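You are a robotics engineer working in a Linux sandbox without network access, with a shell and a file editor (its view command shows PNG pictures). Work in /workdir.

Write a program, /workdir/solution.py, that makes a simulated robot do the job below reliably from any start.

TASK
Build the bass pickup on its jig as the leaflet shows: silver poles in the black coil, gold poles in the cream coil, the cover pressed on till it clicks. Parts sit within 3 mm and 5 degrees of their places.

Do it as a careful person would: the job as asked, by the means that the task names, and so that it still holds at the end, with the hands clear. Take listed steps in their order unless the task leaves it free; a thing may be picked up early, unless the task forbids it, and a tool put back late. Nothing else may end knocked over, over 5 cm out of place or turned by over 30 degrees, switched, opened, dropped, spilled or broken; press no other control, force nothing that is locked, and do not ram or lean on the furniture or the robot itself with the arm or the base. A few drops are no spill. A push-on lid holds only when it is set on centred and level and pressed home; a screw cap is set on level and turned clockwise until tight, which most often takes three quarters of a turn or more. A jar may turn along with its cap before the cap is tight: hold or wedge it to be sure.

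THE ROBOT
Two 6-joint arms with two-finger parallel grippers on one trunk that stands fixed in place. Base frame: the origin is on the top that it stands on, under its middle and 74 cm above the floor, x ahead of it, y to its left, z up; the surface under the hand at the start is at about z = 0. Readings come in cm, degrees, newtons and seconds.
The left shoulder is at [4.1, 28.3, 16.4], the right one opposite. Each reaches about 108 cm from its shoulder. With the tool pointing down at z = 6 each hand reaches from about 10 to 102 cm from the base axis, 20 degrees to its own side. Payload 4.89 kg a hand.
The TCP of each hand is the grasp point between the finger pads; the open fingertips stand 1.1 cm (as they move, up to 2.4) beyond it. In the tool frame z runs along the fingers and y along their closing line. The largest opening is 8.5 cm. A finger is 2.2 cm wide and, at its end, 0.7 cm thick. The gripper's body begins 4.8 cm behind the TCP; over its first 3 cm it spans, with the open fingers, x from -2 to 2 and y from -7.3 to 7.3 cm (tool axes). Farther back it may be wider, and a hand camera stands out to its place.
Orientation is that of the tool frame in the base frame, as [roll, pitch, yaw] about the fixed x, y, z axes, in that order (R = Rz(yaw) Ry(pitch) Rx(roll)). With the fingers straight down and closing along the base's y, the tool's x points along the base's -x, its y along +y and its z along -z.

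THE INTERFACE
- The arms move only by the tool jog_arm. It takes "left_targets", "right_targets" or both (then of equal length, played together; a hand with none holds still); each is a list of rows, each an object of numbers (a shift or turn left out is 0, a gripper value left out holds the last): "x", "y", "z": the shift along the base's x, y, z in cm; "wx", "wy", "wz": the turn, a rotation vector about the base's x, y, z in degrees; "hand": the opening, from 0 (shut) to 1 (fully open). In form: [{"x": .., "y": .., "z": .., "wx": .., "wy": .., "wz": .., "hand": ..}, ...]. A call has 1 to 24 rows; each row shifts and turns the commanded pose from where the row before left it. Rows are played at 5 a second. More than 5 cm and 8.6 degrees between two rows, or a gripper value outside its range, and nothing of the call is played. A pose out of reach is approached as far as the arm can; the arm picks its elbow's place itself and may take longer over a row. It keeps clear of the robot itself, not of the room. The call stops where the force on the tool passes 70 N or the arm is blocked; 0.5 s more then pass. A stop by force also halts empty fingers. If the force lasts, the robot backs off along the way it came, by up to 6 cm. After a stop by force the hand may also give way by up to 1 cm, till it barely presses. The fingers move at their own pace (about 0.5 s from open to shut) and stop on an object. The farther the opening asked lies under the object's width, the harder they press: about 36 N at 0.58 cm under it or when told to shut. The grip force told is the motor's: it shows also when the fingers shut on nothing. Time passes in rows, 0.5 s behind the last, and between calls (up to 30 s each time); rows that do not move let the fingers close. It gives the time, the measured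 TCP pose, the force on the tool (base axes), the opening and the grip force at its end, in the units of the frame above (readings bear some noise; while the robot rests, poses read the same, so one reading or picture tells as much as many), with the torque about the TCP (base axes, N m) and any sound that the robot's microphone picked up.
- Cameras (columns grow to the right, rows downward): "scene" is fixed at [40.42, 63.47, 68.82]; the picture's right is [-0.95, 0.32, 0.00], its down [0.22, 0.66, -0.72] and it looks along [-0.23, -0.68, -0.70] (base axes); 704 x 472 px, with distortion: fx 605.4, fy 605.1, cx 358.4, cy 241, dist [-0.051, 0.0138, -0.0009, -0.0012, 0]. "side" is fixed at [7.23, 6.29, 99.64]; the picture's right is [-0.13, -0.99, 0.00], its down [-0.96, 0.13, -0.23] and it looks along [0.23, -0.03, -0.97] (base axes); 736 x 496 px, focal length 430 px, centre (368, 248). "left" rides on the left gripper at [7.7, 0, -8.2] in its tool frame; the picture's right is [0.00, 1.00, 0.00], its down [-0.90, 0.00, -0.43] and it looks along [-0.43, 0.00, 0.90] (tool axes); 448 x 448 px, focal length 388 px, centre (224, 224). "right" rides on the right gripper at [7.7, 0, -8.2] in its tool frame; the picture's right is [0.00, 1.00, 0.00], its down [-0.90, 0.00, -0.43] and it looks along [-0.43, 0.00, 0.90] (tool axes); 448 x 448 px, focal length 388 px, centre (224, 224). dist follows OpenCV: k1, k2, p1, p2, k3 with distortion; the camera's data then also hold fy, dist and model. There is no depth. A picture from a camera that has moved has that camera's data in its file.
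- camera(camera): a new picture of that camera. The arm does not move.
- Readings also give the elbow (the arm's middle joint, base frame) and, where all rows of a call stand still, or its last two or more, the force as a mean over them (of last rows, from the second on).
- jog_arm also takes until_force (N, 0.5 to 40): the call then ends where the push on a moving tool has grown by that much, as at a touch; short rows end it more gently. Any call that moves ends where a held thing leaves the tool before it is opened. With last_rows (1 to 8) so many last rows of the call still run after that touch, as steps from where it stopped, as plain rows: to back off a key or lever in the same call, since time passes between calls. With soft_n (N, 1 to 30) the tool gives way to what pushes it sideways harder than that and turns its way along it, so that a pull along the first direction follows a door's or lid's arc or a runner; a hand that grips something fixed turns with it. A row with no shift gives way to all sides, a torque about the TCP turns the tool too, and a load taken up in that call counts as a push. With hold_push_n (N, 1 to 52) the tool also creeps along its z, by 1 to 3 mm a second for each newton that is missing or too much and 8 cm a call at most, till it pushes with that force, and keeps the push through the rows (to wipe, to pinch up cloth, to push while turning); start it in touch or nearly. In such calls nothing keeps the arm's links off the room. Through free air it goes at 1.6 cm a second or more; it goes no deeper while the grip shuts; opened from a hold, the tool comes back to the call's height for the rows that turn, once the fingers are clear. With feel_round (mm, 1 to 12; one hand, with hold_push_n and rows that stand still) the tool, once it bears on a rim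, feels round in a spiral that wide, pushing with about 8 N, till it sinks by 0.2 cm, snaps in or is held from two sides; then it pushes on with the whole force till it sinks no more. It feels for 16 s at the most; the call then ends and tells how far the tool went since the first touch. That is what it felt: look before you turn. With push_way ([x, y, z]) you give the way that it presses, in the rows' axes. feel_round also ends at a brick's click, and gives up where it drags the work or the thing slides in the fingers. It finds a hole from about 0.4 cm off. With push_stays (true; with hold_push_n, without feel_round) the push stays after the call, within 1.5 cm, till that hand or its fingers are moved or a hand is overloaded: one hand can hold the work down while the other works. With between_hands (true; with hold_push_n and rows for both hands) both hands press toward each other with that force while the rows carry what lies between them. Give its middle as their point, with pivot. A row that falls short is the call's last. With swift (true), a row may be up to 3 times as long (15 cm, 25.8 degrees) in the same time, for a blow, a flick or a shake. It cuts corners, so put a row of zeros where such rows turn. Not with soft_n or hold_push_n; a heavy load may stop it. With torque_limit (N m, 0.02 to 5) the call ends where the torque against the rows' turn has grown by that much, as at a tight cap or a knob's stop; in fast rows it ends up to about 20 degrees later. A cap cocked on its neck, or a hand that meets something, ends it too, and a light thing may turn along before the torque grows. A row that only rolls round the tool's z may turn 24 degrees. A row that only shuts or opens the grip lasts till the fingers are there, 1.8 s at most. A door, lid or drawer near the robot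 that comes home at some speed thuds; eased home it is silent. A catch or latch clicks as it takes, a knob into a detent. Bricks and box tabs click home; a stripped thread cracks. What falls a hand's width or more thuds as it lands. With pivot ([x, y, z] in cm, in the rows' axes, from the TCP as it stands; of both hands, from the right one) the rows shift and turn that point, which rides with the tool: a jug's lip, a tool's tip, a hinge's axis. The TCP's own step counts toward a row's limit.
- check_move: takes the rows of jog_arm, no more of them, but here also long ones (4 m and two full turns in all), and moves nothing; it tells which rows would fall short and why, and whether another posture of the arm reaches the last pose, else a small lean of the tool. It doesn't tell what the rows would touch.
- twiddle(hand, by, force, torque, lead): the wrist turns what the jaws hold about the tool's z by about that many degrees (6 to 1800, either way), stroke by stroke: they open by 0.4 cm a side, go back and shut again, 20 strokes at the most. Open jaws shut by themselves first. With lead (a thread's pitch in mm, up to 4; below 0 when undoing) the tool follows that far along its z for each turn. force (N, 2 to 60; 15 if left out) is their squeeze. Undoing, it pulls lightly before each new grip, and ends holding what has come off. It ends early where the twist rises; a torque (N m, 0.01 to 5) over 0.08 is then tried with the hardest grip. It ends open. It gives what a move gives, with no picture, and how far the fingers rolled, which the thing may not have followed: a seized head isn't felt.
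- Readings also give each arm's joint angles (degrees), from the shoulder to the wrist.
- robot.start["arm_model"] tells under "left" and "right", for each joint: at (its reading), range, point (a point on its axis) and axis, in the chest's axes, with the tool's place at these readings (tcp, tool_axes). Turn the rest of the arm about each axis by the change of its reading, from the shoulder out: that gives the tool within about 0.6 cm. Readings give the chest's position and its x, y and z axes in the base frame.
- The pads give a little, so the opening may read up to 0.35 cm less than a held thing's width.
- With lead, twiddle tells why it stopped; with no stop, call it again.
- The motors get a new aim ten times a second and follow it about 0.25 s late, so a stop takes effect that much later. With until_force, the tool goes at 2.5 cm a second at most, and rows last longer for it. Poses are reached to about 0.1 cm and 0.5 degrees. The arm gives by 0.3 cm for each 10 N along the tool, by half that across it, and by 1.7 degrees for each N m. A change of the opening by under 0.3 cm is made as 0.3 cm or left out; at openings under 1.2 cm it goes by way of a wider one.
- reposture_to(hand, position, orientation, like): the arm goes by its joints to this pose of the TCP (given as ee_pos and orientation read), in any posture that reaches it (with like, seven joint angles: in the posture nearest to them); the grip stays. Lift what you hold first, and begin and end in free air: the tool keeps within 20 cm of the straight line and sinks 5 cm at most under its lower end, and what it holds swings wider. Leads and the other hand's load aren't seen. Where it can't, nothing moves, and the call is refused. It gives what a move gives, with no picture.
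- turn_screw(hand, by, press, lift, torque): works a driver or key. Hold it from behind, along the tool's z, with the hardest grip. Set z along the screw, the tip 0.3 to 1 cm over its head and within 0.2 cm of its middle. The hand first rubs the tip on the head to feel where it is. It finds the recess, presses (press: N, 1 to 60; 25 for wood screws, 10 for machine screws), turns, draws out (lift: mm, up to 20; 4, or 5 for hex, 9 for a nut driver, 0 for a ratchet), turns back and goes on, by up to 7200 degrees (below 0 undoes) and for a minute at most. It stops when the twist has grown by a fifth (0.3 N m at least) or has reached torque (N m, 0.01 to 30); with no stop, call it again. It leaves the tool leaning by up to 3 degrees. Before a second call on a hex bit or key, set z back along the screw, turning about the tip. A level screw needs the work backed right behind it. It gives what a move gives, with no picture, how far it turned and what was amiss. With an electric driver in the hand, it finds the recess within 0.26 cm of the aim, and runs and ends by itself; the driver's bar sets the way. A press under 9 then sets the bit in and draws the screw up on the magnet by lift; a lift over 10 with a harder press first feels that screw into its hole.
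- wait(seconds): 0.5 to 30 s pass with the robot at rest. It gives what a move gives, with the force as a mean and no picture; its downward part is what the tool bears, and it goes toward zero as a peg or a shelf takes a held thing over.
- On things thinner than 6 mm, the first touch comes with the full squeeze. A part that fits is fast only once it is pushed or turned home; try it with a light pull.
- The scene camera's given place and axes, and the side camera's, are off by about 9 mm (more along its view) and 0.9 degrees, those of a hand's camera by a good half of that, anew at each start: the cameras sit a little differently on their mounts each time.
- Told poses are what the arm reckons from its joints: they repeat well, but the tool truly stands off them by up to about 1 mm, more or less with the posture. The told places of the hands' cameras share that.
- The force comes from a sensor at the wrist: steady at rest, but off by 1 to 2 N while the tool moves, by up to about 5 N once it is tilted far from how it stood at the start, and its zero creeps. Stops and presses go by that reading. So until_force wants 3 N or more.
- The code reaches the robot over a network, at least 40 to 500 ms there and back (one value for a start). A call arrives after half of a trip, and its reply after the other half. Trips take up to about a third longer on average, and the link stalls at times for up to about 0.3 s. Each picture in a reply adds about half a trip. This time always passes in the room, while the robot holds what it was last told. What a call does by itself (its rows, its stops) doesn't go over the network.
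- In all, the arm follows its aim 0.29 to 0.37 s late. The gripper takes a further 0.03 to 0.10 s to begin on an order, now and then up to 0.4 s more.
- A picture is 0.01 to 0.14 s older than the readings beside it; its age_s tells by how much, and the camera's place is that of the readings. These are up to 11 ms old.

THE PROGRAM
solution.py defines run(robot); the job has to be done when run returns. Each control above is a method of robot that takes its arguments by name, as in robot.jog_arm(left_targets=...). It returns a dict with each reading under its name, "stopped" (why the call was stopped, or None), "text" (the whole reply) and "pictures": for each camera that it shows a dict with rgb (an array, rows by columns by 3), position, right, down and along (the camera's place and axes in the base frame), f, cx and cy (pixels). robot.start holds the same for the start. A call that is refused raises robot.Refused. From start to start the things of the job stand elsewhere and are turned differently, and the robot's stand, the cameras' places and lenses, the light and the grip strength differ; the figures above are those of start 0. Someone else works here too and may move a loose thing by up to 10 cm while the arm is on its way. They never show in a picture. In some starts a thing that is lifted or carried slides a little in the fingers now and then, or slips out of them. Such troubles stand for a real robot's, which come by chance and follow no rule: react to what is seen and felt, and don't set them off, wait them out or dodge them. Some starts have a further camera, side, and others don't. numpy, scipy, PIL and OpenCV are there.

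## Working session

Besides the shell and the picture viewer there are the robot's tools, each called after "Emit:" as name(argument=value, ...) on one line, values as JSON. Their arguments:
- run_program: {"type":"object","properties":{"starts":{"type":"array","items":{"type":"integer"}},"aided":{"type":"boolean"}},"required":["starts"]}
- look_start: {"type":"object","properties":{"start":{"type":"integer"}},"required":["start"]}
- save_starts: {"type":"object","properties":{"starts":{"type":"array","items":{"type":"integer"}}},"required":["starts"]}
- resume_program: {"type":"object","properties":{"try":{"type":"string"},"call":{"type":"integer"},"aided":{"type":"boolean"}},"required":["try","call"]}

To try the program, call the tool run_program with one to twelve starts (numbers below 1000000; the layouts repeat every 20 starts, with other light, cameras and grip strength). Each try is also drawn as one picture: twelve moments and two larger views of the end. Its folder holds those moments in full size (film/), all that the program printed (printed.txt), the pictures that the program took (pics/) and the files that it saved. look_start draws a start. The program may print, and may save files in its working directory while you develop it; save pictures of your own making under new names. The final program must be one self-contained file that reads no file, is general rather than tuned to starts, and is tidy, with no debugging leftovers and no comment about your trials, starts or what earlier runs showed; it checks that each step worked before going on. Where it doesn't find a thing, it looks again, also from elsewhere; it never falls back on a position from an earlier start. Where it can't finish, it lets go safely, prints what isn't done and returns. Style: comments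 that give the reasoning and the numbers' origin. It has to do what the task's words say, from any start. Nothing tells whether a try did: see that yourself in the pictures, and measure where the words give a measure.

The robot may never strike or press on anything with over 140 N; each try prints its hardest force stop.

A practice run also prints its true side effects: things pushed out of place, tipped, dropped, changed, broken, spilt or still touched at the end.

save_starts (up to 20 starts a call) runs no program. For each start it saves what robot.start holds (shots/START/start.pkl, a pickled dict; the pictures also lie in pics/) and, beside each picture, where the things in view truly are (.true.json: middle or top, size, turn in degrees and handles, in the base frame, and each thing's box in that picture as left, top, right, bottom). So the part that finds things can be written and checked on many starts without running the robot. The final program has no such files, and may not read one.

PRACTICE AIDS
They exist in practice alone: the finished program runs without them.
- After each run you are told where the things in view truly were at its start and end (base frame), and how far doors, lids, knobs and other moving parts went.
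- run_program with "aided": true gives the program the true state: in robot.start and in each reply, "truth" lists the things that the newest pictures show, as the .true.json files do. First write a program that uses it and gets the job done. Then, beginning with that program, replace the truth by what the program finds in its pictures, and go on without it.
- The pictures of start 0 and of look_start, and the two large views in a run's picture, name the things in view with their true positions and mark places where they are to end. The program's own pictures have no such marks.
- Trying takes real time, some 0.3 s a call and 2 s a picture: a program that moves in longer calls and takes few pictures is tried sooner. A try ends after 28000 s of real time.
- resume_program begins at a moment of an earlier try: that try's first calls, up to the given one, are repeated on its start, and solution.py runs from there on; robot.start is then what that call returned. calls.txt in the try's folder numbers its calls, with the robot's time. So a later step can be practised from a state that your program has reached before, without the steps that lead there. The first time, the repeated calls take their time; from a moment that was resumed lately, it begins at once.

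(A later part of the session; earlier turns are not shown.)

View /workdir/view/scene_0.png

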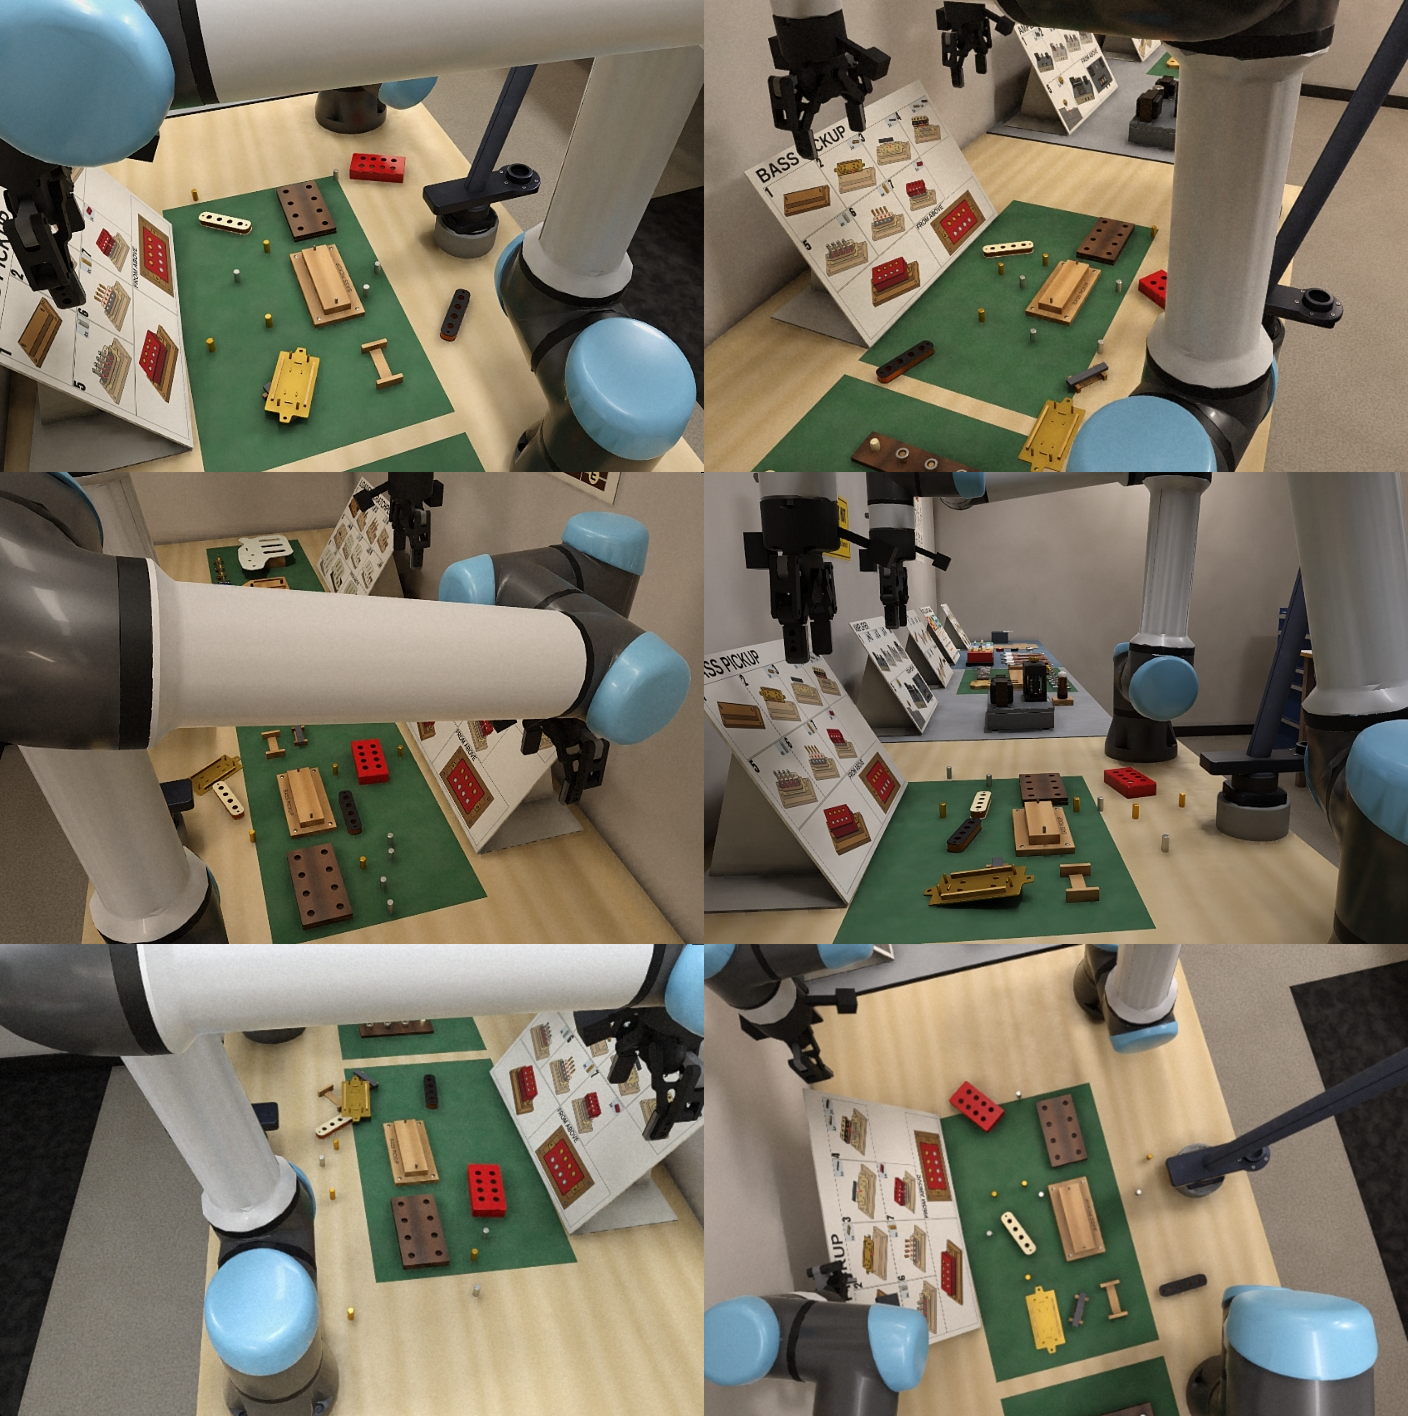

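View /workdir/view/side_0.png

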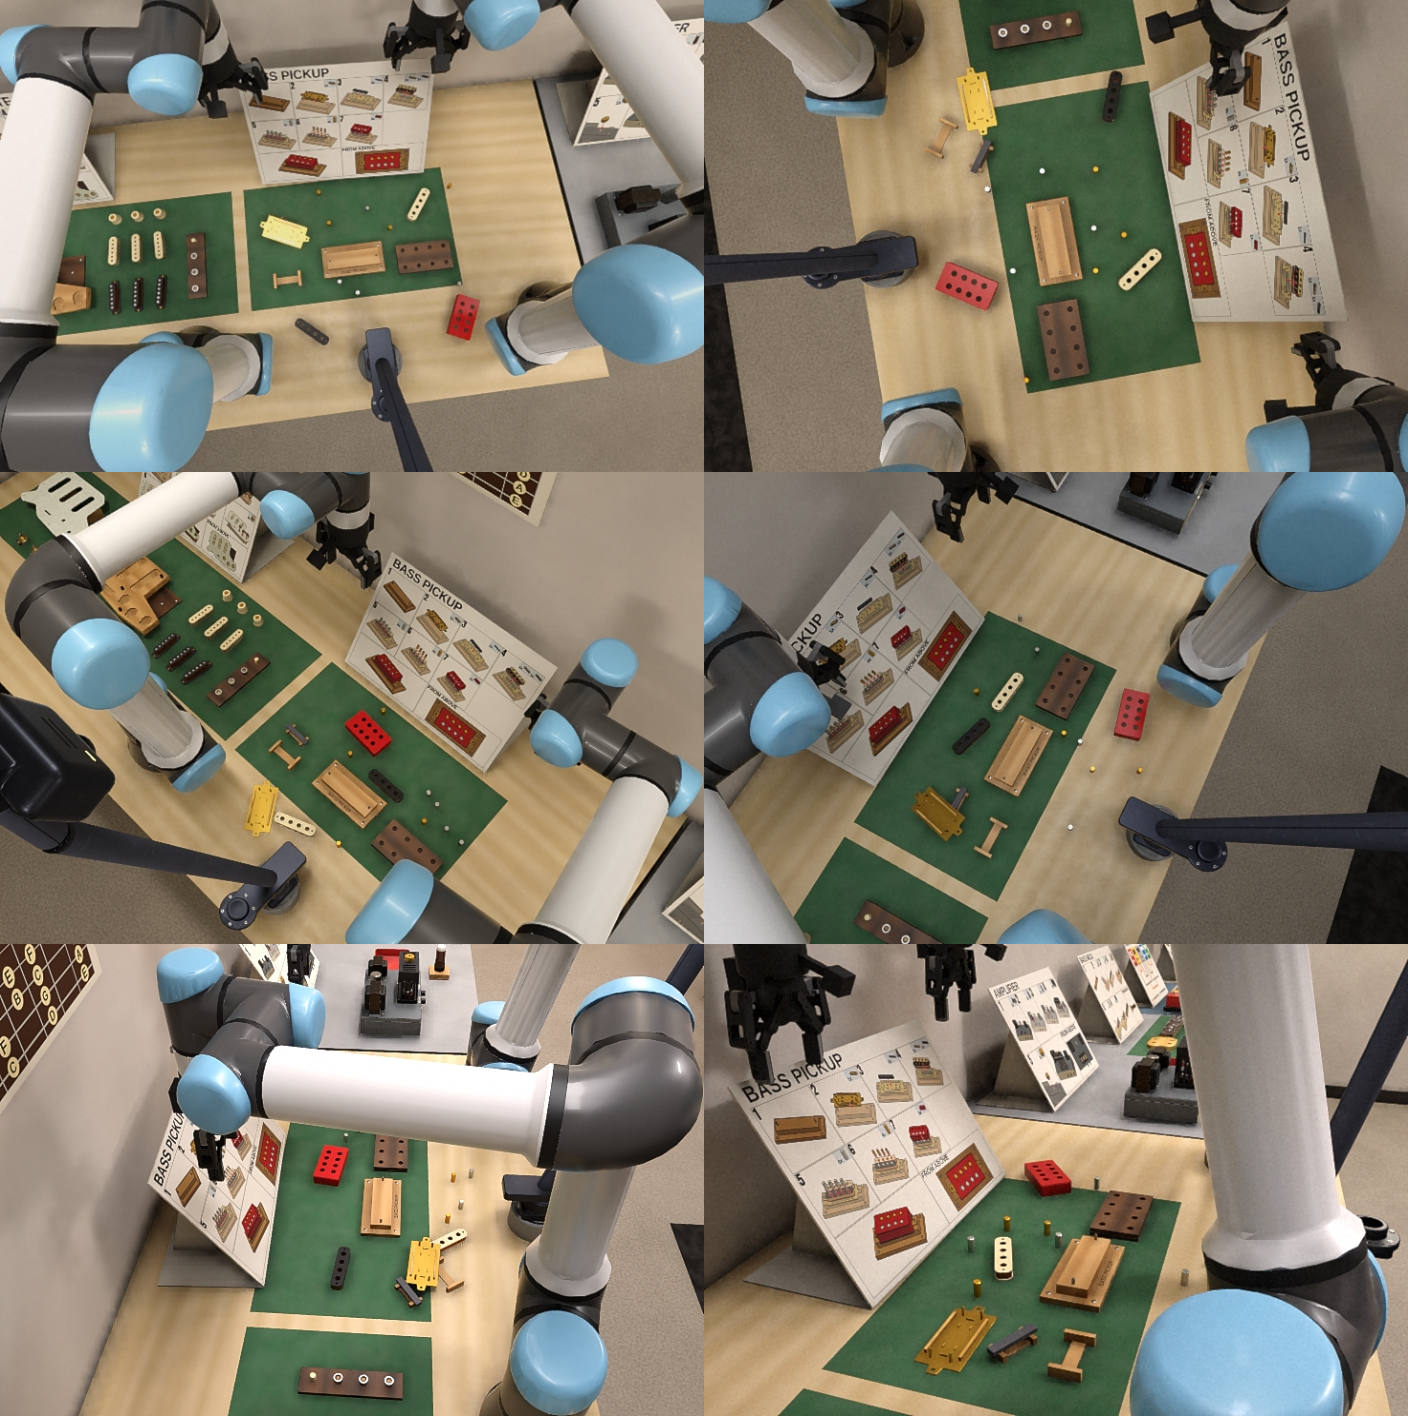

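```bash
cd /workdir; cat > dev/lib0.py <<'E'
import numpy as np, cv2, pickle, os
from scipy.spatial.transform import Rotation as Rot

def down(yaw, pitch=0.0):
    """tool down; yaw 0: camera toward the robot, looking ahead. pitch>0 leans the fingers ahead"""
    return Rot.from_euler('z', yaw, degrees=True) * Rot.from_euler('y', -pitch, degrees=True) * Rot.from_matrix(np.diag([-1., 1, -1]))

class Arm:
    def __init__(s, robot, side):
        s.robot, s.side = robot, side
        s.take(robot.start)
    def take(s, r):
        s.r = r
        s.p = np.array(r[s.side + '_ee_pos'], float)
        s.R = Rot.from_euler('xyz', r[s.side + '_orientation'], degrees=True)
        return r
    def rows(s, p, R, step=4.0, astep=8.0, hand=None):
        d = np.array(p, float) - s.p
        w = (R * s.R.inv()).as_rotvec(degrees=True)
        n = int(max(1, np.ceil(np.linalg.norm(d) / step), np.ceil(np.linalg.norm(w) / astep)))
        row = dict(zip(['x', 'y', 'z', 'wx', 'wy', 'wz'], map(float, np.r_[d, w] / n)))
        if hand is not None: row['hand'] = hand
        return [dict(row) for _ in range(n)]
    def jog(s, rows, **k):
        return s.take(s.robot.jog_arm(**{s.side + '_targets': rows}, **k))
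    def go(s, p=None, R=None, step=4.0, hand=None, **k):
        p = s.p if p is None else p
        R = s.R if R is None else R
        rows = s.rows(p, R, step, hand=hand)
        for i in range(0, len(rows), 24):
            r = s.jog(rows[i:i + 24], **k)
            if r['stopped']: print('STOP', r['stopped']); break
        return r
    def look(s, name=None):
        r = s.robot.camera(camera=s.side)
        pic = r['pictures'][s.side]
        if name:
            pickle.dump(dict(pic=pic, p=s.p, R=s.R.as_matrix(), truth=r.get('truth')), open(name + '.pkl', 'wb'))
        return pic
    def view(s, target, dist, yaw=0, pitch=0, name=None):
        R = down(yaw, pitch)
        cam = R.apply([7.7, 0, -8.2]); al = R.apply([-0.43, 0, 0.9])
        p = np.array(target) - al * dist - cam
        s.go(p, R)
        return s.look(name)
E
cat > dev/exp1.py <<'E'
def run(robot):
    print(os.getcwd(), os.listdir('.'))
    L = Arm(robot, 'left'); Rr = Arm(robot, 'right')
    Rr.go([35, -42, 30])
    print(Rr.r['text']); print(list(Rr.r), list(Rr.r['pictures']))
    L.go([35, 15, 33])
    # leaflet: from about x=47,z=0 to x=65,z=26
    for k, (y, x, z) in enumerate([(17, 61, 19), (7, 60.5, 19), (-3, 60, 19), (-13, 59.5, 19), (-11, 52, 8), (-3, 54.5, 12), (7, 55, 12), (17, 55.5, 12), (12, 50, 5)]):
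        L.view([x, y, z], 21, 0, 25, f'leaf{k}')
    L.go([30, 0, 25], down(0))
    L.view([24, 0, 2], 22, 0, -15, 'jig')
    L.view([24, 0, 2], 18, 90, 10, 'jig2')
    L.view([33.7, 19, 2], 20, 0, -15, 'plate')
    L.view([33.7, 19, 2], 18, -30, 25, 'plate2')
    L.view([33.7, 19, 2], 18, 90, 25, 'plate3')
    L.go([30, 0, 25], down(0))
    L.view([37, -15.4, 1], 19, 0, -10, 'cream')
    L.view([34.6, 7.8, 1], 19, 0, -10, 'pole')
    print(L.r['text'])
E
cat dev/lib0.py dev/exp1.py > solution.py
```

```text
(no output)
```

Emit:
run_program(starts=[0], aided=true)

```text
start 0: the program ran to its end; ended at 48 s after 36 calls; force stops 0; side effects: none; picture: runs/002_start0/film.png
truly, at the start (base frame, cm): base plate middle [33.7, 19.0, 1.8], turned 66.0 degrees; bar magnet middle [36.1, 21.3, 1.3], turned -70.0 degrees; black coil middle [8.7, 14.9, 0.7], turned 49.0 degrees; silver pole piece middle [16.4, 2.9, 1.1], turned -62.0 degrees; silver pole piece middle [19.6, 7.0, 1.1], turned -111.0 degrees; silver pole piece middle [15.5, -21.6, 1.1], turned -122.0 degrees; silver pole piece middle [37.3, -2.2, 1.1], turned 87.0 degrees; cream coil middle [37.0, -15.4, 0.7], turned -36.0 degrees; gold pole piece middle [40.8, -24.0, 1.1], turned -154.0 degrees; gold pole piece middle [34.6, 7.8, 1.1], turned -22.0 degrees; gold pole piece middle [43.1, 9.5, 1.1], turned 159.0 degrees; gold pole piece middle [31.6, -7.2, 1.1], turned -95.0 degrees; bass cover middle [7.5, -21.3, 1.1], turned 154.0 degrees; leaflet middle [56.2, 2.3, 13.3], turned -93.0 degrees; magnet rest middle [36.0, 21.2, 0.5], turned -70.0 degrees; knurled nut middle [30.3, 41.5, 1.8], turned -90.0 degrees
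truly, at the end (base frame, cm): base plate middle [33.7, 19.0, 1.8], turned 66.0 degrees; bar magnet middle [36.1, 21.3, 1.3], turned -70.0 degrees; black coil middle [8.7, 14.9, 0.7], turned 49.0 degrees; silver pole piece middle [16.4, 2.9, 1.1], turned -62.0 degrees; silver pole piece middle [19.6, 7.0, 1.1], turned -111.0 degrees; silver pole piece middle [37.3, -2.2, 1.1], turned 87.0 degrees; cream coil middle [37.0, -15.4, 0.7], turned -36.0 degrees; gold pole piece middle [40.8, -24.0, 1.1], turned -154.0 degrees; gold pole piece middle [34.6, 7.8, 1.1], turned -22.0 degrees; gold pole piece middle [43.1, 9.5, 1.1], turned 159.0 degrees; bass cover middle [7.5, -21.3, 1.1], turned 154.0 degrees; magnet rest middle [36.0, 21.2, 0.5], turned -70.0 degrees; plate rest middle [21.8, 19.5, 0.7], turned -90.0 degrees; leaflet middle [56.2, 2.3, 13.3], turned -93.0 degrees; pole rack middle [23.3, -14.5, 0.7], turned -90.0 degrees; knurled nut middle [30.3, 41.5, 1.8], turned -90.0 degrees
/workdir/runs/002_start0 ['.link', 'solution.py', 'printed.txt', 'pics']
t: 2.6
left_ee_pos: [51.54, 22.15, 33.28]
left_orientation: [-179.9, 0.0, 179.9]
left_force: [-0.1, 0.1, -0.2]
left_ft_torque: [-0.02, -0.02, 0.0]
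left_finger_gap: 8.52
left_grip_force: 0.1
left_joint angles: [7.9, -1.9, 0.0, 93.9, 92.1, 89.9, 7.8]
left_elbow: [4.5, 41.52, 58.89]
right_ee_pos: [34.94, -41.92, 29.96]
right_orientation: [179.8, 0.1, -180.0]
right_force: [0.7, 0.7, 0.4]
right_ft_torque: [-0.09, 0.08, 0.0]
right_finger_gap: 8.52
right_grip_force: 0.0
right_joint angles: [-27.6, -33.6, 0.0, 120.2, 86.6, 89.8, -27.6]
right_elbow: [-14.49, -30.48, 51.81]
right joints allow a turn about the tool's z of: [200.0, -140.0]
chest position: [0.0, -0.0, 16.42]
chest axes: [[1.0, -0.0001, 0.0], [0.0001, 1.0, 0.0], [0.0, 0.0, 1.0]]
['stopped', 'text', 't', 'left_ee_pos', 'left_orientation', 'left_force', 'left_ft_torque', 'left_finger_gap', 'left_grip_force', 'left_joint angles', 'left_elbow', 'right_ee_pos', 'right_orientation', 'right_force', 'right_ft_torque', 'right_finger_gap', 'right_grip_force', 'right_joint angles', 'right_elbow', "right joints allow a turn about the tool's z of", 'chest position', 'chest axes', 'truth', 'pictures'] []
t: 47.3
left_ee_pos: [35.73, 7.85, 9.91]
left_orientation: [-179.7, -9.9, 179.9]
left_force: [-0.6, 0.1, -0.6]
left_ft_torque: [0.0, -0.07, 0.0]
left_finger_gap: 8.52
left_grip_force: 0.0
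left_joint angles: [28.9, 6.4, 0.0, 120.2, 118.1, 85.0, 28.5]
left_elbow: [9.8, 39.11, 58.59]
right_ee_pos: [34.96, -41.99, 30.0]
right_orientation: [180.0, 0.0, 180.0]
right_force: [0.4, 0.7, 0.3]
right_ft_torque: [-0.07, 0.06, 0.02]
right_finger_gap: 8.52
right_grip_force: 0.1
right_joint angles: [-27.6, -33.5, 0.0, 120.1, 86.5, 90.0, -27.6]
right_elbow: [-14.52, -30.51, 51.81]
left joints allow a turn about the tool's z of: [200.0, -140.0]
chest position: [0.0, -0.0, 16.42]
chest axes: [[1.0, 0.0001, 0.0], [-0.0001, 1.0, 0.0], [0.0, 0.0, 1.0]]
```

```bash
cd /workdir; ls runs/002_start0 runs/002_start0/pics; cat runs/002_start0/calls.txt | head -20; cat > dev/mont.py <<'E'
import sys, pickle, cv2, numpy as np
def mont(ims, cols, out):
    h=max(i.shape[0] for i in ims); w=max(i.shape[1] for i in ims)
    ims=[cv2.copyMakeBorder(i,0,h-i.shape[0],0,w-i.shape[1],cv2.BORDER_CONSTANT) for i in ims]
    while len(ims)%cols: ims.append(np.zeros_like(ims[0]))
    cv2.imwrite(out,np.vstack([np.hstack(ims[i:i+cols]) for i in range(0,len(ims),cols)]))
if __name__=='__main__':
    out,cols,sc,rot=sys.argv[1],int(sys.argv[2]),float(sys.argv[3]),int(sys.argv[4])
    ims=[]
    for f in sys.argv[5:]:
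        im=pickle.load(open(f,'rb'))['pic']['rgb'][:,:,::-1] if f.endswith('pkl') else cv2.imread(f)
        if rot: im=im[::-1,::-1]
        im=cv2.resize(np.ascontiguousarray(im),None,fx=sc,fy=sc,interpolation=cv2.INTER_CUBIC)
        cv2.putText(im,f.split('/')[-1][:-4],(4,14),0,0.5,(255,0,255),1)
        ims.append(im)
    mont(ims,cols,out)
E
R=runs/002_start0; python3 dev/mont.py view/a.png 2 1.7 1 $R/leaf{0,1,2,3}.pkl;  python3 dev/mont.py view/b.png 2 1.7 1 $R/leaf{7,6,5,4}.pkl; python3 dev/mont.py view/c.png 2 1.7 1 $R/{jig,jig2,plate,plate2}.pkl; python3 dev/mont.py view/d.png 2 1.7 1 $R/{plate3,cream,pole,leaf8}.pkl
```

```text
runs/002_start0:
calls.txt
cream.pkl
film
film.png
jig.pkl
jig2.pkl
leaf0.pkl
leaf1.pkl
leaf2.pkl
leaf3.pkl
leaf4.pkl
leaf5.pkl
leaf6.pkl
leaf7.pkl
leaf8.pkl
pics
plate.pkl
plate2.pkl
plate3.pkl
pole.pkl
printed.txt
solution.py

runs/002_start0/pics:
000_left.json
000_left.png
000_right.json
000_right.png
000_scene.json
000_scene.png
000_side.json
000_side.png
005_left.json
005_left.png
007_left.json
007_left.png
009_left.json
009_left.png
012_left.json
012_left.png
014_left.json
014_left.png
016_left.json
016_left.png
019_left.json
019_left.png
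021_left.json
021_left.png
023_left.json
023_left.png
027_left.json
027_left.png
030_left.json
030_left.png
032_left.json
032_left.png
035_left.json
035_left.png
037_left.json
037_left.png
041_left.json
041_left.png
043_left.json
043_left.png
1 2.6 s jog_arm
2 4.5 s jog_arm
3 6.6 s jog_arm
4 6.8 s camera
5 8.4 s jog_arm
6 8.6 s camera
7 10.2 s jog_arm
8 10.4 s camera
9 12.0 s jog_arm
10 12.2 s camera
11 14.0 s jog_arm
12 14.2 s camera
13 15.8 s jog_arm
14 15.9 s camera
15 17.6 s jog_arm
16 17.7 s camera
17 19.3 s jog_arm
18 19.5 s camera
19 21.1 s jog_arm
20 21.3 s camera
```

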